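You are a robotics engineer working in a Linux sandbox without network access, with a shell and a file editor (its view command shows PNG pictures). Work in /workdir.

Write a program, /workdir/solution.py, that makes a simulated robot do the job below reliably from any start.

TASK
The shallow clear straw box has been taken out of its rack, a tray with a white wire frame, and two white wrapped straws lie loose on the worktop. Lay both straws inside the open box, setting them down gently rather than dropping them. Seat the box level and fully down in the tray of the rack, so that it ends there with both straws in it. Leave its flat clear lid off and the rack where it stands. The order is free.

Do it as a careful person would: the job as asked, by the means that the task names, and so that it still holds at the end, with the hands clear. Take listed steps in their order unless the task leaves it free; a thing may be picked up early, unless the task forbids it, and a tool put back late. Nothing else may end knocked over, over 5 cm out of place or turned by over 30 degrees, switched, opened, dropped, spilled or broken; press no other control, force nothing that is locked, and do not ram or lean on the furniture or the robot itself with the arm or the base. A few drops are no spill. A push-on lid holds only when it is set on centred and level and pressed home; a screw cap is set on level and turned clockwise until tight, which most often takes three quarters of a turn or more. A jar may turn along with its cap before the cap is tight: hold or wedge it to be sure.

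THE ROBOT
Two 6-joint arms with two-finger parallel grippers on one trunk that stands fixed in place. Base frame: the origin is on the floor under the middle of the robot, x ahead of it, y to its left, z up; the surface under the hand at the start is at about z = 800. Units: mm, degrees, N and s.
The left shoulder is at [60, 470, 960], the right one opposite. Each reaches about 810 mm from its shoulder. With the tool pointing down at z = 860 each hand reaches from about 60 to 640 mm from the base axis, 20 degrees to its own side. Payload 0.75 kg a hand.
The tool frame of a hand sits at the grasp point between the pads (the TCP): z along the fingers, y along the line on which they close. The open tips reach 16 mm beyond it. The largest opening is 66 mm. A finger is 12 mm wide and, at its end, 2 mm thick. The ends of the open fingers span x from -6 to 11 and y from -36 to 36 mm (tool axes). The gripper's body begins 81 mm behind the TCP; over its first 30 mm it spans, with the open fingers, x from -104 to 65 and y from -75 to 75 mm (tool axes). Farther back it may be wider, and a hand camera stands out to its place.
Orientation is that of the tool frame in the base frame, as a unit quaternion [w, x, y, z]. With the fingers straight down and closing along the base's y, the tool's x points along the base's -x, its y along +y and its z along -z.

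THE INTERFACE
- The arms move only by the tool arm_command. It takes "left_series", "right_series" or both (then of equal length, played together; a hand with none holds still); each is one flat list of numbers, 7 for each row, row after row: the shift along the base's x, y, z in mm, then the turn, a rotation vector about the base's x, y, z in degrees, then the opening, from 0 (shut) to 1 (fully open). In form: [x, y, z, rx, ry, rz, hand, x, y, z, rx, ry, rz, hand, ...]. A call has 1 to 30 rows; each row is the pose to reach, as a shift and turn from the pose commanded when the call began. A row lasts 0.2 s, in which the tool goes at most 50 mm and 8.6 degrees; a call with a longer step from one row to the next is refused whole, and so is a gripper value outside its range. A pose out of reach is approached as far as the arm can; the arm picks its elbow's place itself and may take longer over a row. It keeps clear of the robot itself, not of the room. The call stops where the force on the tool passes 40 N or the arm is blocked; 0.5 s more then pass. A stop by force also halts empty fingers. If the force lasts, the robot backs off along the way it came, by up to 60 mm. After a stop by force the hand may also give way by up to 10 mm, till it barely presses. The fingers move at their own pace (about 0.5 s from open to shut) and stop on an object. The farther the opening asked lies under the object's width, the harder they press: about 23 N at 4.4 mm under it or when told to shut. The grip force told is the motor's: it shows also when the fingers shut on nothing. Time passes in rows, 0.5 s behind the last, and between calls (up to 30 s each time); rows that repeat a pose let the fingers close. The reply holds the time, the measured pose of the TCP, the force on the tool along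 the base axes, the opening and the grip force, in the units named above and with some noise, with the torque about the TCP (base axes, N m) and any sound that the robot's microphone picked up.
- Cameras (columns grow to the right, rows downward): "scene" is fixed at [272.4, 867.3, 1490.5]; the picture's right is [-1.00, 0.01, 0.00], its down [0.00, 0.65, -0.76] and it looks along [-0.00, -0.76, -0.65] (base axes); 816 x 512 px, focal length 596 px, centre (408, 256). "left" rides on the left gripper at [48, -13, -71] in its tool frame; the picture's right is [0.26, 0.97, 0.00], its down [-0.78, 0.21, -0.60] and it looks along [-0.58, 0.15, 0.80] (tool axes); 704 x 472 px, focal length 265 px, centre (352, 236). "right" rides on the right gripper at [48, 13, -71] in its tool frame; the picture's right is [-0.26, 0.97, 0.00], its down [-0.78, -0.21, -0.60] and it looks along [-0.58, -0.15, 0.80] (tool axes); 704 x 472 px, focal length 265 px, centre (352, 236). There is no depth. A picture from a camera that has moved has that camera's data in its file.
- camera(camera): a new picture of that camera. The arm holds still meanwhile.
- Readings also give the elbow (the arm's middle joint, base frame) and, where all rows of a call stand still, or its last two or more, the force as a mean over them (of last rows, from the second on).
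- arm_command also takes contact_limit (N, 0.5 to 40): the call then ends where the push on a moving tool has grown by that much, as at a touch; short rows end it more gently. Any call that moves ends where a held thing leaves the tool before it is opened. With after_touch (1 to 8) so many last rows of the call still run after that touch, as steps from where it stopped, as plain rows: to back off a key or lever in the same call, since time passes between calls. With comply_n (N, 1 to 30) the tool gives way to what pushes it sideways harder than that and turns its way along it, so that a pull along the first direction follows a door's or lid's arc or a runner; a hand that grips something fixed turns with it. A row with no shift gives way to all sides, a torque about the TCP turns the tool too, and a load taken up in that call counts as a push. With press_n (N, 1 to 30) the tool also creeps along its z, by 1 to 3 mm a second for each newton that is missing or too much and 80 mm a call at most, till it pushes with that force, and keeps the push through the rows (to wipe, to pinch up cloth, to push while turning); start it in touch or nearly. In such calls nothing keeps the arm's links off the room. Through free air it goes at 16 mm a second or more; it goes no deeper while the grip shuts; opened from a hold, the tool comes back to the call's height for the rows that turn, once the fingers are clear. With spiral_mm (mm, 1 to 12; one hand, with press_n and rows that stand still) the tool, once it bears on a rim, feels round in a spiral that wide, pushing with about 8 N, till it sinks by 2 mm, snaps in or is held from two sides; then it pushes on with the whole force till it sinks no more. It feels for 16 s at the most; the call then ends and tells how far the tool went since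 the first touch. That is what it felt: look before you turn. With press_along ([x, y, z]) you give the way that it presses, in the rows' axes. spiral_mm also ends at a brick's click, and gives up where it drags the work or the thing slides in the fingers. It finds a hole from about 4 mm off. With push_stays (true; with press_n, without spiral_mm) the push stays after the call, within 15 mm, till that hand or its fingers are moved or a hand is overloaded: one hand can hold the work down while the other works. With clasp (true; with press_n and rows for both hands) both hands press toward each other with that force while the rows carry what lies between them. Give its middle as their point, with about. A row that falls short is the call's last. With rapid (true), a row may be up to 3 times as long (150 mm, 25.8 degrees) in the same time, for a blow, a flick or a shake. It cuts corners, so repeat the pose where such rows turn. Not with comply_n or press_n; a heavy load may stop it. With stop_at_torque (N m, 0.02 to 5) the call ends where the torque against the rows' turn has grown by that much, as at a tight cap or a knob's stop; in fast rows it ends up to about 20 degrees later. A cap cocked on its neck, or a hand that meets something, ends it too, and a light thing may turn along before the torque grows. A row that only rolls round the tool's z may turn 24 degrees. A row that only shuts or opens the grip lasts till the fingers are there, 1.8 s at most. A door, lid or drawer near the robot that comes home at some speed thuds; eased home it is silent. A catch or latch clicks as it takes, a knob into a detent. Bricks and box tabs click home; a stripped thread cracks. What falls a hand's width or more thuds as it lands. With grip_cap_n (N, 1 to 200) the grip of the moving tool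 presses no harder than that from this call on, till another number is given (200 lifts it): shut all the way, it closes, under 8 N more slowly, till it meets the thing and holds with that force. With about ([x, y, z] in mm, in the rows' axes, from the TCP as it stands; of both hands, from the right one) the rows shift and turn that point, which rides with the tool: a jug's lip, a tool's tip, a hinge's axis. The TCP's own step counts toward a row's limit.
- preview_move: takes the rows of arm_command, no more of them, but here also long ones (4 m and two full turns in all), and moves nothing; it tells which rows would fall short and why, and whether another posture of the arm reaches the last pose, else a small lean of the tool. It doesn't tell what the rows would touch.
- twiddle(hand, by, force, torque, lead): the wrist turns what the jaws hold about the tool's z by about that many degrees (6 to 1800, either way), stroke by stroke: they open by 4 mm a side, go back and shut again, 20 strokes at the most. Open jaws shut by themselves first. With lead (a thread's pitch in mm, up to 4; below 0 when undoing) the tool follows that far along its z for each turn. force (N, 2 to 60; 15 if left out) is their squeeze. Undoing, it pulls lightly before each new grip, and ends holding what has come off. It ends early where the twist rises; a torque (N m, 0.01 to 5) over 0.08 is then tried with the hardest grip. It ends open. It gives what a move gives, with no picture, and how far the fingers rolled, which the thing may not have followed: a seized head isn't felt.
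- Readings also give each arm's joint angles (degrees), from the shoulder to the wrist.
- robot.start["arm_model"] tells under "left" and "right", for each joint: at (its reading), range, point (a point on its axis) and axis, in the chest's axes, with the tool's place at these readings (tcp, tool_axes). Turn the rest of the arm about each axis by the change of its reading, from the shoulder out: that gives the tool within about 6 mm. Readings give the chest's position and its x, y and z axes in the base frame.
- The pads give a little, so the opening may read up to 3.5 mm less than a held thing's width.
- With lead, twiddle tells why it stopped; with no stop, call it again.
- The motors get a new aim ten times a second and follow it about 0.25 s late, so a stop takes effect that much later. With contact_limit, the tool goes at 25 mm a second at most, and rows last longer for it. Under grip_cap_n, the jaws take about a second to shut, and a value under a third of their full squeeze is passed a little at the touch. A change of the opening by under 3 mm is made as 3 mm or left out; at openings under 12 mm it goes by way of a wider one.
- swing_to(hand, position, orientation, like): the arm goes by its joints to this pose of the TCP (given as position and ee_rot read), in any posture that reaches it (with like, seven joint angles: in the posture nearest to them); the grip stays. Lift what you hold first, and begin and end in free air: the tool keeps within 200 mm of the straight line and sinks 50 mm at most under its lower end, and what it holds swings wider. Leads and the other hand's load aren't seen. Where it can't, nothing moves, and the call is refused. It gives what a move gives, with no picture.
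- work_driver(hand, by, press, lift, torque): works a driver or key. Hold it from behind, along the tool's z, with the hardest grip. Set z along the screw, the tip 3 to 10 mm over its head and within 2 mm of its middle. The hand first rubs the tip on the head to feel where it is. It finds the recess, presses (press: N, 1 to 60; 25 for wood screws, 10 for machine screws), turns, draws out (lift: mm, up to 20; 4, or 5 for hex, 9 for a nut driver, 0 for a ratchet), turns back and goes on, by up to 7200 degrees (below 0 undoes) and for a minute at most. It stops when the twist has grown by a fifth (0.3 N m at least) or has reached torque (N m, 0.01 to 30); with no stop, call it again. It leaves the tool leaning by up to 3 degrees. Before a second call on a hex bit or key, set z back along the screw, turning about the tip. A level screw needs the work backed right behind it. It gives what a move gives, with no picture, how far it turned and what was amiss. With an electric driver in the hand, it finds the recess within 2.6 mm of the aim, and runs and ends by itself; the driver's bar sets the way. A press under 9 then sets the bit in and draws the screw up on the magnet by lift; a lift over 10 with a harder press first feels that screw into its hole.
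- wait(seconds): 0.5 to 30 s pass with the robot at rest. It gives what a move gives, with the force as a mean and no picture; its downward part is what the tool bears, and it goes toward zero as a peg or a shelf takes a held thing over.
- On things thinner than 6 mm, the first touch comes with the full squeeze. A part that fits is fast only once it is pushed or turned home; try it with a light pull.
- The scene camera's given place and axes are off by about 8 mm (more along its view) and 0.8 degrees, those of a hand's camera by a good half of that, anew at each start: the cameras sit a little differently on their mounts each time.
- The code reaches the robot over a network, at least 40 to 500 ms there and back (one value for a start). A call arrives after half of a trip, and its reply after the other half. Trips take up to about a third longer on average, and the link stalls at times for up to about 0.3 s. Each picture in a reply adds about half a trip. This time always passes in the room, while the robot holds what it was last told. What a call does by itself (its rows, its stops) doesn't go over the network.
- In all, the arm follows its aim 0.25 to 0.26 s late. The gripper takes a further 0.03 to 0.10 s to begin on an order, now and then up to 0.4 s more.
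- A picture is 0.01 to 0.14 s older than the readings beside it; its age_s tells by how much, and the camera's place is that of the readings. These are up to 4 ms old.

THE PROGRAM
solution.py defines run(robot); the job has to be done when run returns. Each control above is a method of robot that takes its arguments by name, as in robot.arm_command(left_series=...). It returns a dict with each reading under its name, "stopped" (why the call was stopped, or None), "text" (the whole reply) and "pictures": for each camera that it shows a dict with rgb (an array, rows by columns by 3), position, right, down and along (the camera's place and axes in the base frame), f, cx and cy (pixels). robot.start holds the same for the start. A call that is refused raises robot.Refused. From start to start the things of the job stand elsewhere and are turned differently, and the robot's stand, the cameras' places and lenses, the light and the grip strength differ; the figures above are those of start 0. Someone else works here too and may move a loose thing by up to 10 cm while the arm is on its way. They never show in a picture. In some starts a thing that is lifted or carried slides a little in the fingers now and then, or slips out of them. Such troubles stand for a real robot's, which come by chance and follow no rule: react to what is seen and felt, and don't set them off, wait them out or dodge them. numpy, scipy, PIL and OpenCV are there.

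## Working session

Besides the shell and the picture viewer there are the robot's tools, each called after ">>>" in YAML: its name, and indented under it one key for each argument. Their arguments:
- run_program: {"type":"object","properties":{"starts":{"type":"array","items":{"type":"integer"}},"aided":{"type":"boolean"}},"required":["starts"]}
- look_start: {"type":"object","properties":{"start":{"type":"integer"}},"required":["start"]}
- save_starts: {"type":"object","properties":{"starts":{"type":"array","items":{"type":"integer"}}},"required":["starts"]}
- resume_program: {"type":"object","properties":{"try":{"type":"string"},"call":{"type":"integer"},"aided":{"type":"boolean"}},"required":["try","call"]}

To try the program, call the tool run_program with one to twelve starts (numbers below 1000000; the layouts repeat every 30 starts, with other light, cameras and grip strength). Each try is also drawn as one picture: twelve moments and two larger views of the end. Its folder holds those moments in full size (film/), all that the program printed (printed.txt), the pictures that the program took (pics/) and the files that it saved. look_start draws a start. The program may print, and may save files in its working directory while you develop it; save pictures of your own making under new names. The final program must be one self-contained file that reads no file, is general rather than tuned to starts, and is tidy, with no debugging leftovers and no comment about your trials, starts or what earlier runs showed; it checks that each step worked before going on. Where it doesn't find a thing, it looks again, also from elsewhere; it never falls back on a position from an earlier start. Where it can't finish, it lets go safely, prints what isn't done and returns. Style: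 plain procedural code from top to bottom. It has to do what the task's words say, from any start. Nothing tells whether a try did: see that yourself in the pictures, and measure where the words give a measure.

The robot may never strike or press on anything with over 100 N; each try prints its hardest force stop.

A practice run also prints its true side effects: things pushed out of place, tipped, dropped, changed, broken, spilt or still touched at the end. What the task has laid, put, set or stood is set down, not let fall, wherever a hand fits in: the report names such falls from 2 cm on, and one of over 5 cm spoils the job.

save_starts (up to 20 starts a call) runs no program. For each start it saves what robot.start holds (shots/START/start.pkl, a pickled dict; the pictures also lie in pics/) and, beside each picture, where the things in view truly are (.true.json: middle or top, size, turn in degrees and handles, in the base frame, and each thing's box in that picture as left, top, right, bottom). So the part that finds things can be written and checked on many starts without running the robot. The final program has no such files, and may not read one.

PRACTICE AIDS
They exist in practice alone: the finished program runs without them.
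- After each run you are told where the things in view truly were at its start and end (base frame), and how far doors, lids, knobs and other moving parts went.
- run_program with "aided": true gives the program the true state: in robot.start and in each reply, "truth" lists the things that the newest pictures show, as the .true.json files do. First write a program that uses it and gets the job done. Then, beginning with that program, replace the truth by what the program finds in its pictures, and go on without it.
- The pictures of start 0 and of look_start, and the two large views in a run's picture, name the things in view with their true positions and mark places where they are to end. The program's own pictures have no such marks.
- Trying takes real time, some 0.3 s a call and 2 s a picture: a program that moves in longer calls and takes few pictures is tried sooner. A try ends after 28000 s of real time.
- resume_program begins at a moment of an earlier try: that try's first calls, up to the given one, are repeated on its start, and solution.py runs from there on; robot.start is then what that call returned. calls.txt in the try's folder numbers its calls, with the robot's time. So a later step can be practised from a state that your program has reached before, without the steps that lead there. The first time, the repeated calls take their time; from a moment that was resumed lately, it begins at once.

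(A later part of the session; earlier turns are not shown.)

```bash
cd /workdir && cat src/e_job.py && cat dev/hooks.py && cat dev/sub.py && cat dev/lk.py && cat dev/rp.py
```

```text
# ---------------------------------------------------------------- the job

def inside(s, straw):
    """Whether a straw lies in the box, all of it under the rim."""
    T = frame(within(s, straw, "box"))
    return bool(np.all(np.abs(T[:2, 3]) < [55, 45]) and T[2, 3] + 76 * abs(T[2, 1]) < 28)


def seated(s):
    """Whether the box stands level on the tray's floor."""
    feet = carry(frame(within(s, "box", "rack")), corners((-55, -84, 0), (55, 84, 0)))
    return bool(np.all(np.abs(feet - [0, 0, TRAY_FLOOR]) < [72, 94, 6]))


def still_to_do(s):
    """The things that aren't known to be where they belong."""
    straws = [straw for straw in STRAWS if not ({straw, "box"} <= s.known and inside(s, straw))]
    return straws + ["box"] * (not ({"box", "rack"} <= s.known and seated(s)))


def sort_straws(s):
    """Straws that lie in the box go where the box goes."""
    for straw in STRAWS:
        if {straw, "box"} <= s.known and s.held.get(straw) not in HANDS:
            hold(s, straw, "box" if inside(s, straw) else None)


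def inspect(s, name, hand, near=None):
    """Look closely at where a thing is believed to be. Tells whether it was seen."""
    target = place(s, name)[:3, 3] + [0, 0, 20]
    travel(s, hand, viewpoint(s, hand, target, HANDLING[kind(name)].range, hand_pose(s, hand) if near is None else near))
    if s.opening[hand] < OPEN:
        fingers(s, hand, OPEN)
    seen = look(s, [hand, "scene"], hunt=[name])
    sort_straws(s)
    return name in seen


def survey(s):
    """Park the hands and find all things; for those that don't show, look again from along the worktop."""
    for hand in HANDS:
        park(s, hand)
    missing = set(THINGS).difference(look(s, ["scene", *HANDS], hunt=THINGS), s.held)
    for hand, x, y in (("left", 400, 50), ("left", 400, 250), ("right", 380, -180), ("left", 330, 380), ("left", 480, 180)):
        if missing:
            s.known -= missing - {"rack"}
            travel(s, hand, viewpoint(s, hand, np.array([x, y, TABLE]), 300, hand_pose(s, hand)))
            missing = missing.difference(look(s, ["scene", hand], hunt=missing))
            park(s, hand)
    sort_straws(s)
    if missing:
        raise Setback("not found: " + ", ".join(sorted(missing)))


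def gripped(s, hand, name):
    if name == "box":
        return 0.3 < s.reply[f"{hand}_opening"] < 8
    return s.reply[f"{hand}_grasp_force"] > 0.8


def check_grip(s, hand, name):
    if not gripped(s, hand, name):
        raise Setback(f"the {name} is not between the fingers")


def pick_up(s, name, hand, grip):
    """Take a thing in this grip, after a close look at it, and lift it."""
    how = HANDLING[kind(name)]
    up = np.array([0, 0, how.hover, 0, 0, 0])

    def grasp():
        return unwound(hand, pose_of(place(s, name) @ inv(grip)))

    planned = grasp()
    seen = inspect(s, name, hand, planned + up)
    for _ in range(3):
        if not seen or distance(grasp(), planned) > 25:
            raise Setback(f"the {name} is no longer where it was")
        travel(s, hand, grasp() + up)
        seen = look(s, [hand, "scene"], hunt=[name]).get(name, ())
        if hand in seen and distance(grasp() + up, hand_pose(s, hand)) < 14:
            break
    else:
        raise Setback(f"the {hand} hand does not get over the {name}")
    fingers(s, hand, how.gape)
    settle(s, hand, grasp() + 0.6 * up)
    s.handled.add(name)
    if name == "box":
        settle(s, hand, grasp())
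        fingers(s, hand, 0)
    else:
        settle(s, hand, grasp() + 0.18 * up)
        touch_down(s, hand, grasp())
        pinch(s, hand)
    check_grip(s, hand, name)
    s.origin = place(s, name)
    hold(s, name, hand)
    doubt(s, name, [1, 6, 1, 4, 1, 1.5])                # closing has centred the thing between the pads and turned it in line
    observe(s, lambda x: pose_of(frame(x[..., AT[name]]) @ inv(grip))[..., [1, 3]], [0.7, 0.7])
    move(s, hand, [lifted(s, hand, name, place(s, name), frame(s.x[AT[name]]))], pace=8)
    check_grip(s, hand, name)


def loosen(s, name, much):
    """Allow for a held thing's sliding and turning between the pads."""
    grip = frame(s.x[AT[name]])
    slides = np.diag([5, 0.5, 3, 0.7, 4, 2 if name == "box" else 0.1]) * much
    change = wrap(pose_of(frame(1e-3 * slides) @ grip) - s.x[AT[name]]) / 1e-3
    s.P[AT[name], AT[name]] += change.T @ change


def line_up(s, name, hand, spot, base):
    """Bring the held thing over a spot in the frame of base, and correct by sight until it is there."""
    helper = HANDS[1 - HANDS.index(hand)]
    cameras = [hand, "scene"]

    def above():
        return lifted(s, hand, name, place(s, base) @ spot, frame(s.x[AT[name]]))

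    for attempt in range(5):
        if attempt == 0 or distance(above(), hand_pose(s, hand)) > 20:
            travel(s, hand, above(), name)
        settle(s, hand, above(), 3)
        if name == "box" and attempt == 0:
            target = place(s, name)[:3, 3] + [0, 0, 20]
            travel(s, helper, viewpoint(s, helper, target, HANDLING[name].range, hand_pose(s, helper)))
            cameras.insert(1, helper)
        check_grip(s, hand, name)
        loosen(s, name, 1 if attempt == 0 else 0.3)
        look(s, cameras, hunt=[base] if attempt == 0 else [])
        if distance(above(), hand_pose(s, hand)) < 7:
            break
    settle(s, hand, above())


def set_down(s, name, hand, T):
    """Lower the held thing until it rests at the frame T, and let go."""
    pose = unwound(hand, pose_of(T @ inv(frame(s.x[AT[name]]))))
    if room(s, hand, pose[None], HANDLING[kind(name)].release, name)[0] < 0:
        raise Setback(f"there is no room to set the {name} down")
    settle(s, hand, pose + [0, 0, 10, 0, 0, 0], 2.5)
    touch_down(s, hand, pose - [0, 0, 1, 0, 0, 0])
    check_grip(s, hand, name)
    let_go(s, hand)


def let_go(s, hand):
    """Open the fingers a little and lift them clear. What they held lies below them, or has to be sought."""
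    opening = max(s.reply[f"{hand}_opening"], s.opening[hand]) + 8
    for name in [name for name in THINGS if s.held.get(name) == hand]:
        hold(s, name, None)
        x, y, _, yaw, _, _ = s.x[AT[name]]
        rest = [x, y, support(s, name, (x, y)), yaw, 0, 0]
        s.x, s.P = reset(s.x, s.P, name, rest, [4, 4, 3, 3, 2 if name == "box" else 0.4, 2])
        opening = max(opening, HANDLING[kind(name)].release)
        if not gripped(s, hand, name):
            s.known.discard(name)
    fingers(s, hand, min(opening, OPEN))
    if hand_pose(s, hand)[2] < TABLE + 75:
        rise(s, hand, TABLE + 80 - hand_pose(s, hand)[2])


def transfer(s, name):
    """Take a straw into the box, or the box into the tray or, failing that, to a spot from which it gets there."""
    base = "rack" if name == "box" else "box"
    frames, costs = goals(s, name)
    plan = choose(s, name, HANDS, frames, costs)
    if name == "box" and (plan is None or plan[0] > 6 + 2 * s.stopovers):
        spots, onward = stopovers(s)
        detour = choose(s, name, HANDS, spots, onward + 3)
        if detour and (plan is None or detour[0] < plan[0]):
            plan, frames = detour, spots
            s.stopovers += 1
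    if plan is None:
        raise Setback(f"there is no way to take the {name} where it belongs")
    _, hand, grip, k = plan
    spot = inv(place(s, base)) @ frames[k]
    pick_up(s, name, hand, grip)
    line_up(s, name, hand, spot, base)
    set_down(s, name, hand, place(s, base) @ spot)
    inspect(s, name, hand)


def recover(s):
    """Put back whatever a hand still holds or, if that has failed, set it down where it is. Open the hands."""
    for hand in HANDS:
        for name in THINGS:
            if s.held.get(name) == hand and gripped(s, hand, name):
                origin, s.origin = s.origin, None
                if origin is not None:
                    travel(s, hand, lifted(s, hand, name, origin, frame(s.x[AT[name]])), name)
                height = place(s, name)[2, 3] - support(s, name, place(s, name)[:2, 3])
                touch_down(s, hand, hand_pose(s, hand) - [0, 0, height, 0, 0, 0])
        if s.opening[hand] < OPEN:
            let_go(s, hand)


def draw_back(s):
    """Take the hands up and toward their shoulders, away from whatever stands on the worktop."""
    for hand in HANDS:
        q = s.q[hand]
        if q[2] < 12:                                   # tipping the wrist first makes a straight elbow fold the right way
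            straight = q + q[2] * np.array([0, 0.5, -1, 0, 0.5, 0])
            send(s, hand, straight + [[0, 0, 0, 0, 7, 0], [0, -5, 8, 0, 3, 0], [0, -11, 16, 0, -3, 0]], [OPEN])
        start = hand_pose(s, hand)
        inward = (SHOULDER[hand] - start[:3])[:2]
        swing(s, hand, start + [*(50 * inward / norm(inward)), np.clip(1080 - start[2], 0, 45), 0, 0, 0])


def run(robot):
    s = first_belief(robot)
    for hand in HANDS:
        fit_fingers(s, hand, robot.start["pictures"][hand])
    draw_back(s)
    for rounds_left in range(14, -1, -1):
        try:
            recover(s)
            survey(s)
            if not still_to_do(s):
                break
            if rounds_left > 1:
                transfer(s, still_to_do(s)[0])
        except (Setback, robot.Refused) as setback:
            print("Setback:", setback)
    print("Not done: " + ", ".join(still_to_do(s)) if still_to_do(s) else "Both straws lie in the box, and the box is seated.")


# ================================================================ development hooks
import pickle, time, copy
np.set_printoptions(suppress=True, linewidth=200, precision=1)
_LOG=[];_T={'truth':{}};_OUT=open('trace.txt','w')
def _p(*a):
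    print(*a,file=_OUT,flush=True)
def _wrap(name,after):
    f=globals()[name]
    def g(*a,**k):
        t=time.process_time()
        try: r=f(*a,**k)
        except Exception as e:
            _p('   !',name,repr(e)[:200]);raise
        after(r,time.process_time()-t,*a,**k);return r
    globals()[name]=g
def _state(s):
    return {k:copy.deepcopy(v) for k,v in vars(s).items() if k not in('robot','reply')}|{'reply':{k:v for k,v in s.reply.items() if k not in('pictures',)}}
def _true(name,truth,est):
    out=[]
    for t in truth or []:
        k={'wrapped straw':'straw','clear straw box':'box'}.get(t['name'],'rack' if t['name']=='cup rack' and 'top' in t else None)
        if k==kind(name):
            c=np.array(t.get('centre',t.get('top')),float);h={'straw':3,'box':20,'rack':4}[k]
            m=carry(frame(est),np.array([[0,0,h]]))[0]
            out.append(np.r_[m-c,wrap(est[3]-t['yaw'],360 if k=='rack' else 180),t.get('tilt',0)])
    return min(out,key=lambda e:norm(e[:4])) if out else None
class _Robot:
    def __init__(self,r): self.r=r;self.start=r.start;self.Refused=r.Refused;self.pics={};self.n=0
    def camera(self,camera):
        r=self.r.camera(camera=camera);self.n+=1;self.pics[camera]=r['pictures'][camera]
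        if r.get('truth'): _T['truth']=_T.get('now',[])+r['truth'];_T['now']=_T['truth']
        return r
    def swing_to(self,**k):
        self.n+=1;return self.r.swing_to(**k)
    def arm_command(self,**k):
        self.n+=1;return self.r.arm_command(**k)
_look=look;_fit_all=fit_all;_seek=seek
def fit_all(s,views,name,first):
    r=_fit_all(s,views,name,first)
    _T.setdefault('fits',{}).setdefault(name,[]).append('%s%d'%('t' if first.score==0 else '',r.score)+('/%.1f'%r.share if first.score==0 else ''))
    return r
def look(s,cameras,hunt=()):
    before=_state(s);_T['now']=[];_T['fits']={};t=time.process_time()
    seen=_look(s,cameras,hunt)
    _p('#%d LOOK %d'%(s.robot.n,len(_LOG)),cameras,'hunt',list(hunt),'%.1fs'%(time.process_time()-t))
    for n in THINGS:
        if n in s.known:
            p=pose_of(place(s,n));e=_true(n,_T['truth'],p)
            _p('     %-6s'%n[:6],''.join(c[0] if c in seen.get(n,()) else '-' for c in ('scene','left','right')),p,s.held.get(n,''),' '.join(_T['fits'].get(n,[])),'' if e is None else 'ERR %s'%e)
        elif n in _T['fits']: _p('     %-6s'%n[:6],'unknown',' '.join(_T['fits'][n]))
    pics={c:{k:(cv2.imencode('.png',v[...,::-1])[1] if k=='rgb' else v) for k,v in s.robot.pics[c].items()} for c in cameras}
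    _LOG.append(dict(before=before,after=_state(s),pics=pics,cameras=list(cameras),hunt=list(hunt),seen=seen,truth=_T['truth'],n=s.robot.n))
    return seen
def _moved(r,t,s,hand,way,pace=22):
    g=unwound(hand,np.array(way)[-1]);_p('#%d move'%s.robot.n,hand[0],g,'err',hand_pose(s,hand)-g,'F',s.reply[hand+'_ft_force'],'op',s.reply[hand+'_opening'],s.reply[hand+'_grasp_force'],'t',s.reply['clock'])
_wrap('move',_moved)
_wrap('fingers',lambda r,t,s,hand,opening:_p('#%d fingers'%s.robot.n,hand[0],opening,'->',s.reply[hand+'_opening'],s.reply[hand+'_grasp_force'],hand_pose(s,hand)))
_wrap('choose',lambda r,t,s,name,*a:_p('CHOOSE',name,None if r is None else ('%.1f'%r[0],r[1],pose_of(inv(r[2])),pose_of(a[1][r[3]])),'%.1fs'%t))
_wrap('route',lambda r,t,s,hand,*a:_p('   route',hand[0],'least %.2f'%r[1],'%.1fs'%t) if r[1]<.8 else None)
_wrap('pinch',lambda r,t,s,hand:_p('#%d pinch'%s.robot.n,'%.2f'%s.opening[hand],'->',s.reply[hand+'_opening'],s.reply[hand+'_grasp_force'],hand_pose(s,hand)))
_wrap('realign',lambda r,t,s,view:_p('   REALIGN',view.camera,s.x[AT[view.camera]]) if r else None)
_wrap('swing',lambda r,t,s,hand,pose:_moved(r,t,s,hand,[pose]))
_touch=touch_down
def touch_down(s,hand,pose):
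    k=len(_SENT);r=_touch(s,hand,pose)
    _p('#%d touch'%s.robot.n,hand[0],pose,r,'z',np.array([x['z1']-pose[2] for x in _SENT[k:]]),'Fz',np.array([x['F'][2] for x in _SENT[k:]]),'err',hand_pose(s,hand)-unwound(hand,pose))
    return r
_SENT=[];_send=send
def send(s,hand,commands,openings):
    rec=dict(hand=hand,q0=s.q[hand].copy(),c0=s.command[hand].copy(),commands=np.array(commands),held=dict(s.held),t0=s.reply['clock'],z=hand_pose(s,hand)[2])
    try: _send(s,hand,commands,openings)
    finally:
        rec.update(q=s.q[hand].copy(),t=s.reply['clock'],stopped=s.reply.get('stopped'),z1=hand_pose(s,hand)[2],F=s.reply[hand+'_ft_force']);_SENT.append(rec)
        if len(openings)>1: _p('   jaws',np.round(openings,2).tolist(),s.reply[hand+'_opening'],s.reply[hand+'_grasp_force'],'%.1fs'%(rec['t']-rec['t0']))
_run=run
def run(robot):
    try: _run(_Robot(robot))
    finally: pickle.dump(_LOG,open('looks.pkl','wb'));pickle.dump(_SENT,open('sent.pkl','wb'))
A,B,C,D,E,H=['/workdir/'+f for f in ('src/a_head.py','src/b_vision.py','src/c_plan.py','src/d_move.py','src/e_job.py','dev/hooks.py')]
def sub(path, old, new, count=1):
    t=open(path).read()
    assert t.count(old)>=1,(path,old)
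    open(path,'w').write(t.replace(old,new,count))
def between(path,a,b,new):
    t=open(path).read();i=t.index(a);j=t.index(b,i) if b else len(t)
    open(path,'w').write(t[:i]+new+t[j:])
import sys,time,pickle,glob,copy; sys.path.insert(0,'/workdir/dev')
from sheet import sheet
exec(''.join(open('/workdir/src/'+f+'.py').read() for f in ('a_head','b_vision','c_plan','d_move','e_job')))
np.set_printoptions(suppress=True,linewidth=220,precision=1)
def rundir(r):
    a,_,b=str(r).partition('s'); return sorted(glob.glob('/workdir/runs/%03d_start%s'%(int(a),b or '*')))[0]
def looks(r): return pickle.load(open(rundir(r)+'/looks.pkl','rb'))
def pics(L): return {c:{**p,'rgb':cv2.imdecode(p['rgb'],1)[...,::-1].copy()} for c,p in L['pics'].items()}
def state(L,when='before'):
    s=SimpleNamespace(**copy.deepcopy(L[when]));P=pics(L)
    s.robot=SimpleNamespace(camera=lambda camera:{'pictures':P});return s
COL={'rack':(0,200,255),'box':(0,255,0),'first straw':(255,0,0),'second straw':(255,0,255),'left':(255,255,0),'right':(255,255,0)}
def drawfit(im,s,v,n,x,col,txt='',k=1,o=(0,0)):
    e=outline(inv(camera_frame(s,v.camera,x))@place(s,n,x),EDGES[kind(n)])[0];e=e[e[...,2].min(1)>15];uv=(pixels(v,e)+.5-o)*k-.5
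    for a,b in uv:
        if max(np.abs(a).max(),np.abs(b).max())>1e4: continue
        a,b=a+(b-a)*.3,a+(b-a)*.7;cv2.line(im,(a*16).astype(int),(b*16).astype(int),col,1,cv2.LINE_AA,4)
    if len(uv) and txt:cv2.putText(im,txt,uv[0,0].astype(int),0,.45,col,1,cv2.LINE_AA)
def shot(L,c,s=None,draw=True,focus=None):
    s=s or state(L,'after');p=pics(L)[c];v=make_view(s,c,p);im=p['rgb'];k,o=1,(0,0)
    if focus:
        m=pixels(v,carry(inv(camera_frame(s,c,s.x))@place(s,focus),np.array([[0,0,15.]])))[0];k=3 if c=='scene' else 2
        w,h=704//k,472//k;o=np.clip(m-[w/2,h/2],0,[im.shape[1]-w,im.shape[0]-h]).astype(int)
        im=cv2.resize(im[o[1]:o[1]+h,o[0]:o[0]+w],None,fx=k,fy=k,interpolation=cv2.INTER_CUBIC)
    im=np.ascontiguousarray(im)
    if draw:
        for n in s.known: drawfit(im,s,v,n,s.x,COL[n],k=k,o=o)
    return im
if __name__=='__main__':
    A=sys.argv[1:];draw='-n' not in A;focus=next((a[2:] for a in A if a.startswith('-f')),None)
    focus={'1':STRAWS[0],'2':STRAWS[1]}.get(focus,focus);ims=[];lab=[]
    for a in A:
        if a[0]=='-': continue
        r,items=a.split(':');LL=looks(r)
        for it in items.split(','):
            i=int(it.rstrip('lrs'));L=LL[i]
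            for c in L['cameras']:
                if it[-1].isdigit() or c[0] in it: ims.append(shot(L,c,draw=draw,focus=focus));lab.append('%s %d %s'%(r,i,c))
    sheet(ims,2 if len(ims)<7 else 3,'/workdir/dev/v.png',lab,1 if len(ims)<7 else .75)
"""replay looks offline: rp.py RUN first last  (carries the belief's camera part over if -c)"""
import sys; sys.path.insert(0,'/workdir/dev')
import lk; from lk import *
import os; os.chdir('/tmp')
G=vars(lk); exec(open('/workdir/dev/hooks.py').read().replace("open('trace.txt','w')","sys.stdout"),G)
r=sys.argv[1];LL=looks(r)
for i in map(int,sys.argv[2:]):
    L=LL[i];s=state(L);P=pics(L)
    if not hasattr(s,'first_P'): s.first_P=LL[0]['before']['P']
    s.robot=G['_Robot'](SimpleNamespace(start=None,Refused=None,camera=lambda camera:{'pictures':P,'truth':L['truth']}))
    G['look'](s,L['cameras'],L['hunt']);print('   left',s.x[AT['left']],'\n   right',s.x[AT['right']])
```

View /workdir/start0/pics/000_scene.png

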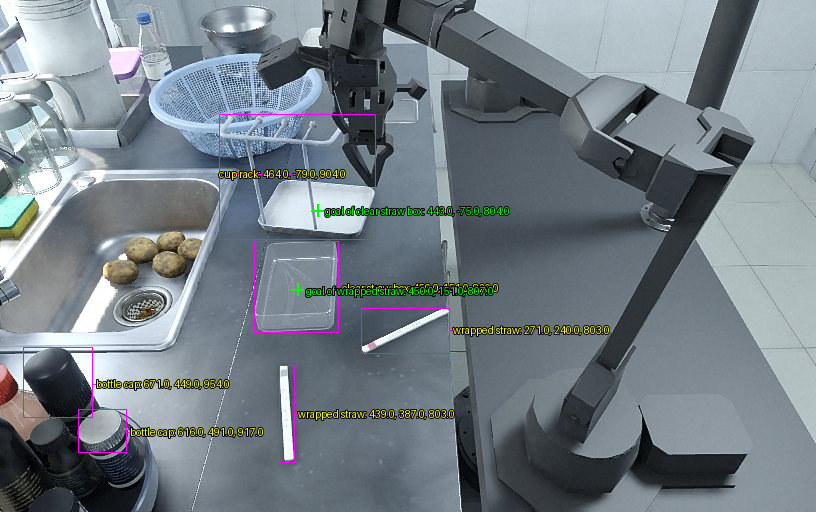

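```bash
cd /workdir && ls runs | tail -20 && cut -c1-190 runs/023_start15/trace.txt | head -120
```

```text
016_start15
017_start15
018_start15
019_start15
020_start15
021_start15
022_start15
023_start15
024_start0
024_start19
024_start2
024_start22
024_start3
024_start7
025_start0
025_start3
026_start0
027_start0
028_start0
029_start0
#1 move l [ 247.6  142.8 1080.    -0.1    0.3    0.6] err [ 1.  -0.9 -2.1  0.   0.   0.2]  F [4.8, -8.4, 4.1] op 66.0 0.0 t 2.6
#2 move r [ 271.  -222.2 1126.1   -0.     0.3   -0.5] err [ 0.9  1.7 -1.4 -0.   0.2 -0.3]  F [5.0, 7.3, 5.3] op 66.0 0.1 t 5.2
#3 move l [ 230.  400. 1090.  -55.  -15.    0.] err [-1.2  1.   6.1  0.3 -0.3 -1.5]  F [2.9, -2.5, 0.0] op 66.0 0.0 t 9.1
#4 move r [ 230. -400. 1090.   55.  -15.    0.] err [-2.3 -2.1  3.9  0.1 -0.4  0.7]  F [0.6, 2.7, -1.3] op 66.0 0.0 t 12.7
#7 LOOK 0 ['scene', 'left', 'right'] hunt ['rack', 'box', 'first straw', 'second straw'] 16.4s
     rack   s-r [ 341.1 -293.4  799.8   93.3    0.1    0.1]  334 331 171 11 3 -2 324 188 82 ERR [-1.9 -1.4 -0.2  0.3  0. ]
     box    slr [287.9 -96.7 800.1  78.7  -0.9  -0.1]  84 83 83 17 7 26 0 4 -17 ERR [-1.2 -3.   0.1 -1.3  0. ]
     first  slr [412.4 233.  799.7 102.5  -0.1  -0. ]  102 102 102 102 79 76 ERR [-0.6 -1.  -0.3 -0.5  0. ]
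     second slr [347.   87.8 800.4  71.5   0.   -0.3]  82 82 82 79 81 65 29 ERR [-1.  -1.2  0.4 -0.5  0. ]
CHOOSE first straw ('3.4', 'left', array([ 0. , 10.4, 14.6, 90. , 30. , -0. ]), array([ 285.1, -110.4,  803.9,   58.7,   -0.9,    0.2])) 1.1s
#8 move l [ 374.   201.   939.  -167.5   30.    -0.1] err [-10.3  -8.4   1.7  -2.1  -0.1  -0.6]  F [3.3, -4.5, 1.0] op 66.0 0.1 t 34.6
#10 LOOK 1 ['left', 'scene'] hunt ['first straw'] 1.2s
     rack   s-- [ 344.4 -291.1  799.6   93.2    0.1    0.1]  t218/1.0 ERR [ 1.4  0.9 -0.4  0.2  0. ]
     box    s-- [291.2 -93.9 799.9  78.6  -1.1  -0.1]  t72/1.0 ERR [ 2.1 -0.3 -0.1 -1.4  0. ]
     first  sl- [416.5 235.  799.9 102.4  -0.    0. ]  t71/1.0 59 44 10 59 59 58 ERR [ 3.5  1.  -0.1 -0.6  0. ]
     second sl- [351.2  90.3 800.6  71.6   0.   -0.4]  t67/1.0 ERR [ 3.1  1.3  0.6 -0.4  0. ]
#11 move l [ 406.3  232.7  859.5 -167.6   30.    -0.1] err [-4.5  0.9  0.  -0.1 -0.7  0.1]  F [-2.2, 3.1, -0.9] op 66.0 0.0 t 38.7
#13 LOOK 2 ['left', 'scene'] hunt ['first straw'] 1.0s
     rack   s-- [ 344.1 -290.6  799.6   93.1    0.1    0.1]  t222/1.0 ERR [ 1.2  1.4 -0.4  0.1  0. ]
     box    s-- [291.  -93.2 799.9  78.5  -1.2  -0.2]  t74/1.0 ERR [ 1.8  0.4 -0.1 -1.5  0. ]
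     first  sl- [417.  235.4 800.  102.3  -0.1  -0. ]  t70/0.9 58 58 47 56 55 31 ERR [ 4.   1.4 -0.  -0.7  0. ]
     second s-- [351.1  90.8 800.5  71.7   0.   -0.4]  t46/1.0 ERR [ 3.1  1.8  0.5 -0.3  0. ]
#14 fingers l 30 -> 29.9 0.1 [ 401.6  233.2  859.9 -167.9   29.5   -0. ]
#15 move l [ 406.8  233.2  841.5 -167.7   30.    -0.1] err [ 0.1 -1.1  1.6  0.1 -0.   0.3]  F [-0.2, 2.4, 1.1] op 29.9 0.0 t 43.1
#16 move l [ 406.8  233.2  841.5 -167.7   30.    -0.1] err [-0.1  0.3 -1.7 -0.2 -0.1 -0.2]  F [4.1, -3.0, 0.2] op 29.9 0.1 t 45.0
#17 move l [ 406.8  233.2  822.6 -167.7   30.    -0.1] err [-1.5  1.  -0.5 -0.1 -0.4 -0.2]  F [-2.8, 4.3, -1.4] op 29.9 0.1 t 46.9
#18 move l [ 406.8  233.2  822.6 -167.7   30.    -0.1] err [ 0.  -0.1  0.6  0.3 -0.2  0.3]  F [-3.2, 3.6, 0.4] op 29.9 0.1 t 48.7
#19 move l [ 406.8  233.2  814.5 -167.7   30.    -0.1] err [ 0.9 -0.8  0.6 -0.2  0.2  0.2] touch F [-0.1, 0.0, 1.4] op 29.9 0.1 t 50.9
#20 fingers l 18.1 -> 18.0 0.2 [ 407.5  232.   815.2 -167.9   30.3    0.2]
   jaws [10.31, 10.76] 11.1 3.6 1.0s
#21 pinch 10.76 -> 11.1 3.6 [ 407.4  232.   815.1 -167.9   30.2    0.2]
#22 move l [ 407.4  232.1  835.1 -167.9   30.2    0.2] err [-0.5  1.7 -4.5 -0.8  0.1 -0.9]  F [-4.2, 5.3, -4.8] op 11.1 2.9 t 55.2
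#23 move l [ 279.5 -102.1  862.8 -212.1   29.9   -1. ] err [ 4.6  0.6 -3.3  1.   1.2 -1.3]  F [1.6, -4.7, 0.8] op 11.1 3.2 t 61.3
#24 move l [ 279.5 -102.1  862.8 -212.1   29.9   -1. ] err [-0.2  0.3 -6.   0.  -0.5 -0.3]  F [5.0, -18.2, -1.4] op 11.1 3.2 t 63.0
#25 move l [ 279.5 -102.1  862.8 -212.1   29.9   -1. ] err [ 0.7  0.2  1.3 -0.1  0.2 -0. ]  F [5.7, -21.1, -0.1] op 11.1 3.2 t 64.8
#27 LOOK 3 ['left', 'scene'] hunt ['box'] 1.2s
     rack   sl- [ 343.7 -290.1  799.7   93.1    0.1    0.1]  t231/1.0 ERR [ 0.8  1.9 -0.3  0.1  0. ]
     box    s-- [290.7 -92.8 799.9  78.3  -1.1  -0.1]  t47/0.8 15 41 34 16 ERR [ 1.6  0.8 -0.1 -1.7  0. ]
     first  s-- [ 294.1 -108.6  850.4   58.1   -1.4   -0.3] left t13/0.4 ERR [ 3.   3.3  0.4 -0.9  1. ]
     second s-- [350.8  91.5 800.4  71.7  -0.   -0.5]  t48/1.0 ERR [ 2.7  2.5  0.4 -0.3  0. ]
#28 move l [ 275.2  -98.7  858.5 -211.9   29.1   -1.3] err [-1.4  0.3 -0.2  0.  -0.1  0. ]  F [-1.8, 7.0, -3.1] op 11.1 3.2 t 68.0
#30 LOOK 4 ['left', 'scene'] hunt [] 1.3s
     rack   s-- [ 343.8 -290.1  799.7   93.1    0.1    0.1]  t229/1.0 ERR [ 0.8  2.  -0.3  0.1  0. ]
     box    s-- [290.8 -92.7 800.   78.2  -1.1  -0.1]  t39/0.7 29 29 30 ERR [ 1.7  0.9 -0.  -1.8  0. ]
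     first  s-- [ 285.9 -105.5  848.2   58.3   -1.2    1.9] left t18/0.4 ERR [ 2.   3.4  1.2 -0.7  1. ]
     second s-- [350.8  91.6 800.4  71.7  -0.   -0.5]  t48/1.0 ERR [ 2.7  2.6  0.4 -0.3  0. ]
#31 move l [ 275.7  -98.8  857.6 -212.1   30.7   -1.3] err [ 0.4 -0.3 -0.9 -0.2 -0.3  0.1]  F [3.1, -12.0, -2.1] op 11.1 3.5 t 71.2
#32 move l [ 275.7  -98.8  823.6 -212.1   30.7   -1.3] err [ 0.1 -0.5  7.9  0.4  0.4  0.6]  F [-2.0, 8.2, -0.6] op 11.1 2.6 t 73.6
#33 move l [ 275.7  -98.8  823.6 -212.1   30.7   -1.3] err [-1.2  0.7 -0.7 -0.2 -0.2 -0.2]  F [0.3, 0.7, 0.0] op 11.1 3.3 t 75.5
#34 move l [ 275.7  -98.8  812.6 -212.1   30.7   -1.3] err [-0.1 -1.5  2.6  0.2  0.4  0.5] touch F [1.8, -7.4, 0.2] op 11.1 3.6 t 77.6
#35 move l [ 275.7  -98.8  810.  -212.1   30.7   -1.3] err [ 1.  -2.   5.3  0.3  0.5  0.5] touch F [-4.2, 14.3, 1.5] op 11.1 3.0 t 79.6
#37 fingers l 19.1 -> 19.0 0.1 [ 277.3 -100.7  815.5 -211.5   31.4   -0.8]
#38 move l [ 277.3 -100.7  880.  -211.5   31.4   -0.8] err [ 1.4 -0.4 -7.2 -0.1 -0.1 -0.8]  F [3.3, -9.4, -1.5] op 19.0 0.0 t 84.5
#39 move l [ 245.3  -90.5  942.7 -211.6   31.3   -1.5] err [ 0.1 -0.7 -0.5 -0.2  0.1 -0.2]  F [1.5, -8.7, -1.2] op 19.0 0.1 t 86.9
#40 fingers l 66.0 -> 66.0 0.1 [ 245.   -91.4  942.4 -211.8   31.3   -1.6]
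#42 LOOK 5 ['left', 'scene'] hunt ['first straw'] 1.2s
     rack   sl- [ 344.2 -289.7  799.7   93.     0.1    0. ]  t254/1.0 ERR [ 1.2  2.3 -0.3 -0.   0. ]
     box    sl- [291.6 -91.2 799.8  78.5  -1.2  -0.1]  t122/1.0 ERR [ 2.5  2.4 -0.2 -1.5  0. ]
     first  sl- [ 289.1 -108.6  804.7   58.8   -0.     0.1]  t76/1.0 73 73 72 74 74 66 ERR [ 2.1  4.4  0.7 -0.2  0. ]
     second sl- [351.7  92.2 800.3  71.5  -0.   -0.5]  t65/1.0 ERR [ 3.7  3.2  0.3 -0.5  0. ]
#44 move l [ 230.  400. 1090.  -55.  -15.    0.] err [ 2.5  2.9  3.2  1.3 -2.7  1.2]  F [0.7, -2.4, -0.7] op 66.0 0.0 t 97.2
#47 LOOK 6 ['scene', 'left', 'right'] hunt ['rack', 'box', 'first straw', 'second straw'] 7.2s
     rack   slr [ 343.9 -289.4  799.9   93.     0.1    0.1]  t403/1.0 384 384 384 210 386 38 383 181 94 ERR [ 0.9  2.6 -0.1  0.   0. ]
     box    slr [291.2 -91.6 799.8  78.4  -1.2  -0.1]  t103/1.0 90 90 13 -6 ERR [ 2.1  2.  -0.3 -1.6  0. ]
     first  s-- [ 288.6 -108.6  804.7   58.7   -0.1    0.1] box t43/0.9 32 32 34 ERR [ 1.6  4.4  0.7 -0.3  0. ]
     second slr [351.7  92.1 800.2  71.4  -0.   -0.5]  t99/1.0 85 85 84 85 74 85 32 35 83 ERR [ 3.7  3.1  0.2 -0.6  0. ]
CHOOSE second straw ('3.6', 'left', array([ -0. ,   1.2,  17.2, -90. , -15. ,   0. ]), array([292.8, -83.9, 803.9,  58.4,  -1.1,   0.3])) 1.1s
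#48 move l [329.3  80.3 951.6 -37.2   5.3   0. ] err [-12.5  -4.9  -5.6  -0.4  -0.9   0.7]  F [-7.3, 10.0, -4.8] op 66.0 0.1 t 110.8
#50 LOOK 7 ['left', 'scene'] hunt ['second straw'] 1.1s
     rack   s-- [ 343.5 -289.6  799.9   93.     0.2    0.1]  t223/1.0 ERR [ 0.5  2.4 -0.1 -0.   0. ]
     box    sl- [290.9 -91.7 799.7  78.6  -1.1  -0.1]  t93/1.0 ERR [ 1.8  1.9 -0.3 -1.4  0. ]
     first  s-- [ 288.3 -108.5  804.8   58.7   -0.1    0.2] box t45/0.9 ERR [ 1.3  4.5  0.8 -0.3  0. ]
     second sl- [352.   91.6 800.2  71.6  -0.   -0.5]  t78/1.0 59 60 58 67 67 67 ERR [ 3.9  2.7  0.2 -0.4  0. ]
#51 move l [350.7  92.1 862.4 -18.4 -15.5   0. ] err [-0.3 -1.   1.4 -0.3 -0.4 -0. ]  F [3.6, -3.5, 0.1] op 66.0 0.0 t 114.7
#53 LOOK 8 ['left', 'scene'] hunt ['second straw'] 1.0s
     rack   s-- [ 343.5 -289.6  799.8   93.     0.2    0.1]  t223/1.0 ERR [ 0.5  2.5 -0.2 -0.   0. ]
     box    s-- [290.8 -91.9 799.7  78.5  -1.2  -0.1]  t70/1.0 ERR [ 1.7  1.7 -0.3 -1.5  0. ]
     first  s-- [ 288.1 -108.5  804.8   58.7   -0.2    0.2] box t39/0.9 ERR [ 1.1  4.5  0.8 -0.3  0. ]
     second sl- [406.8  24.8 800.1  71.5  -0.   -0. ]  t-18/1.0 41 41 41 44 44 44 ERR [ 3.8  1.8  0.1 -0.5  0. ]
#54 move l [ 230.  400. 1090.  -55.  -15.    0.] err [ 2.5  2.1  7.1  0.5  0.1 -1.1]  F [2.6, -2.0, -3.1] op 66.0 0.1 t 121.2
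#57 LOOK 9 ['scene', 'left', 'right'] hunt ['rack', 'box', 'first straw', 'second straw'] 8.2s
     rack   slr [ 343.4 -289.5  800.    93.1    0.2    0.2]  t407/1.0 388 388 388 388 51 195 389 191 92 ERR [ 0.4  2.5 -0.   0.1  0. ]
     box    slr [290.6 -92.  799.6  78.6  -1.1  -0.1]  t108/1.0 98 97 4 10 ERR [ 1.5  1.6 -0.4 -1.4  0. ]
     first  s-- [ 288.  -108.5  804.7   58.7   -0.2    0.2] box t48/0.9 34 34 34 17 8 12 -11 0 ERR [ 1.   4.5  0.7 -0.3  0. ]
     second slr [406.7  24.5 800.2  71.7   0.   -0.1]  t105/1.0 95 95 95 94 83 62 103 92 91 ERR [ 3.6  1.5  0.2 -0.3  0. ]
CHOOSE second straw ('3.8', 'right', array([ 0. , 10.4, 14.6, 90. , 30. , -0. ]), array([ 293.4,  -78.4,  803.9, -121.4,    1.1,   -0.3])) 1.1s
#58 move r [359.6  23.8 941.7 161.8  30.1   0. ] err [-11.    7.1 -10.1   1.3  -0.3   1.1]  F [-2.9, -9.1, -3.8] op 66.0 0.1 t 136.8
#60 LOOK 10 ['right', 'scene'] hunt ['second straw'] 1.2s
     rack   s-- [ 342.8 -288.7  799.9   93.     0.2    0.2]  t222/1.0 ERR [-0.2  3.3 -0.1  0.   0. ]
     box    s-r [290.4 -91.  799.7  78.9  -1.1  -0.1]  t87/0.9 ERR [ 1.3  2.6 -0.3 -1.1  0. ]
     first  s-r [ 287.8 -107.7  805.    58.7   -0.3    0.3] box t56/0.9 ERR [ 0.8  5.2  1.  -0.3  0. ]
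     second s-r [405.9  25.3 800.1  71.9   0.   -0.1]  t69/1.0 60 60 49 59 59 59 ERR [ 2.9  2.3  0.1 -0.1  0. ]
#61 move r [395.9  28.6 859.7 161.9  30.1   0. ] err [-2.4  0.4  0.9  0.4  0.3  0.1]  F [-5.1, -11.5, -2.5] op 66.0 0.1 t 141.6
#63 LOOK 11 ['right', 'scene'] hunt ['second straw'] 2.1s
     rack   s-- [ 342.8 -288.8  799.9   93.     0.2    0.2]  t219/1.0 ERR [-0.2  3.2 -0.1  0.   0. ]
     box    s-- [290.3 -91.  799.7  78.9  -1.2  -0.1]  t40/0.7 35 37 17 ERR [ 1.2  2.6 -0.3 -1.1  0. ]
     first  s-- [ 287.9 -107.8  805.    58.7   -0.3    0.4] box t39/0.9 ERR [ 0.9  5.2  1.  -0.3  0. ]
     second s-r [405.8  25.5 800.1  71.6   0.   -0. ]  t69/1.0 61 61 61 60 60 57 ERR [ 2.8  2.5  0.1 -0.4  0. ]
#64 fingers r 30 -> 29.9 0.1 [394.   29.5 860.2 162.3  30.4   0.1]
#65 move r [395.9  28.8 841.7 161.6  30.    0. ] err [-0.7 -1.2 -0.6  0.1 -0.1  0.5]  F [0.6, 1.9, -0.4] op 29.9 0.1 t 146.9
#66 move r [395.9  28.8 822.8 161.6  30.    0. ] err [ 0.4 -0.2 -1.5  0.  -0.  -0.2]  F [8.6, 20.5, 0.5] op 29.9 0.0 t 148.9
#67 move r [395.9  28.8 814.7 161.6  30.    0. ] err [ 0.7  0.7  2.  -0.2 -0.1 -0.2] touch F [-5.0, -14.5, -1.1] op 29.9 0.1 t 150.9
#68 move r [395.9  28.8 812.7 161.6  30.    0. ] err [ 0.3 -0.2  3.7 -0.3 -0.1 -0. ] touch F [-9.8, -23.4, -0.4] op 29.9 0.0 t 152.9
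#70 fingers r 18.1 -> 18.0 0.0 [396.3  29.  817.8 161.6  29.9   0.2]
   jaws [10.31, 10.76] 10.9 2.8 1.2s
#71 pinch 10.76 -> 10.9 2.8 [396.2  28.7 819.5 161.4  29.9   0.3]
#72 move r [396.2  28.7 839.5 161.4  29.9   0.3] err [-0.3 -0.4 -2.9  0.3 -0.3  0.6]  F [2.2, 3.7, -3.1] op 10.9 2.8 t 157.9
#74 move r [301.5 -82.9 867.3 -30.4  30.3   1.7] err [ 0.8 -5.6  0.5 -1.4 -2.8  0.4]  F [6.7, 6.6, -2.0] op 10.9 3.0 t 168.4
#75 move r [301.5 -82.9 867.3 -30.4  30.3   1.7] err [-0.3 -0.8  2.1 -0.1  0.   0.3]  F [-7.7, -7.0, -1.7] op 10.9 3.5 t 170.4
#77 LOOK 12 ['right', 'scene'] hunt ['box'] 1.5s
     rack   s-- [ 343.1 -289.1  800.    93.     0.2    0.2]  t193/0.9 ERR [ 0.2  2.9  0.  -0.   0. ]
     box    s-r [290.7 -91.5 799.7  78.8  -1.1  -0.1]  t46/0.5 55 55 55 33 25 24 ERR [ 1.6  5.1 -0.3  0.8  0. ]
     first  --- [ 288.2 -108.2  805.    58.6   -0.3    0.4] box t10/0.4 ERR [2.2 6.7 1.  1.6 0. ]
     second --- [ 292.3  -76.9  849.3 -121.2    1.5   -0.3] right t5/0.4 ERR [ 2.3  5.  -2.7  0.8  1. ]
#78 move r [301.9 -83.5 867.2 -30.5  30.2   1.6] err [-0.2  0.8  1.1  0.4  0.1  0.4]  F [-4.8, -4.2, -0.9] op 10.9 2.9 t 173.9
#79 move r [301.9 -83.5 833.2 -30.5  30.2   1.6] err [-0.2 -0.4 -0.2 -0.2 -0.1 -0.1]  F [1.1, -0.2, -0.1] op 10.9 3.2 t 176.3
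#80 move r [301.9 -83.5 822.2 -30.5  30.2   1.6] err [-0.1  0.1  0.3  0.2 -0.   0.1] touch F [-6.0, -4.0, -0.4] op 10.9 3.6 t 178.5
#81 fingers r 19 -> 18.9 0.1 [301.7 -83.5 822.6 -30.3  30.2   1.8]
#82 move r [301.7 -83.5 880.  -30.3  30.2   1.8] err [ 0.3 -0.7 -4.9 -0.5 -0.1 -0.8]  F [3.4, 2.6, -2.4] op 18.9 0.0 t 182.5
#83 move r [ 330.8 -100.8  943.1  -30.8   30.1    1. ] err [0.  0.4 0.7 0.5 0.3 0. ]  F [-0.7, -0.7, -3.8] op 18.9 0.0 t 184.9
```

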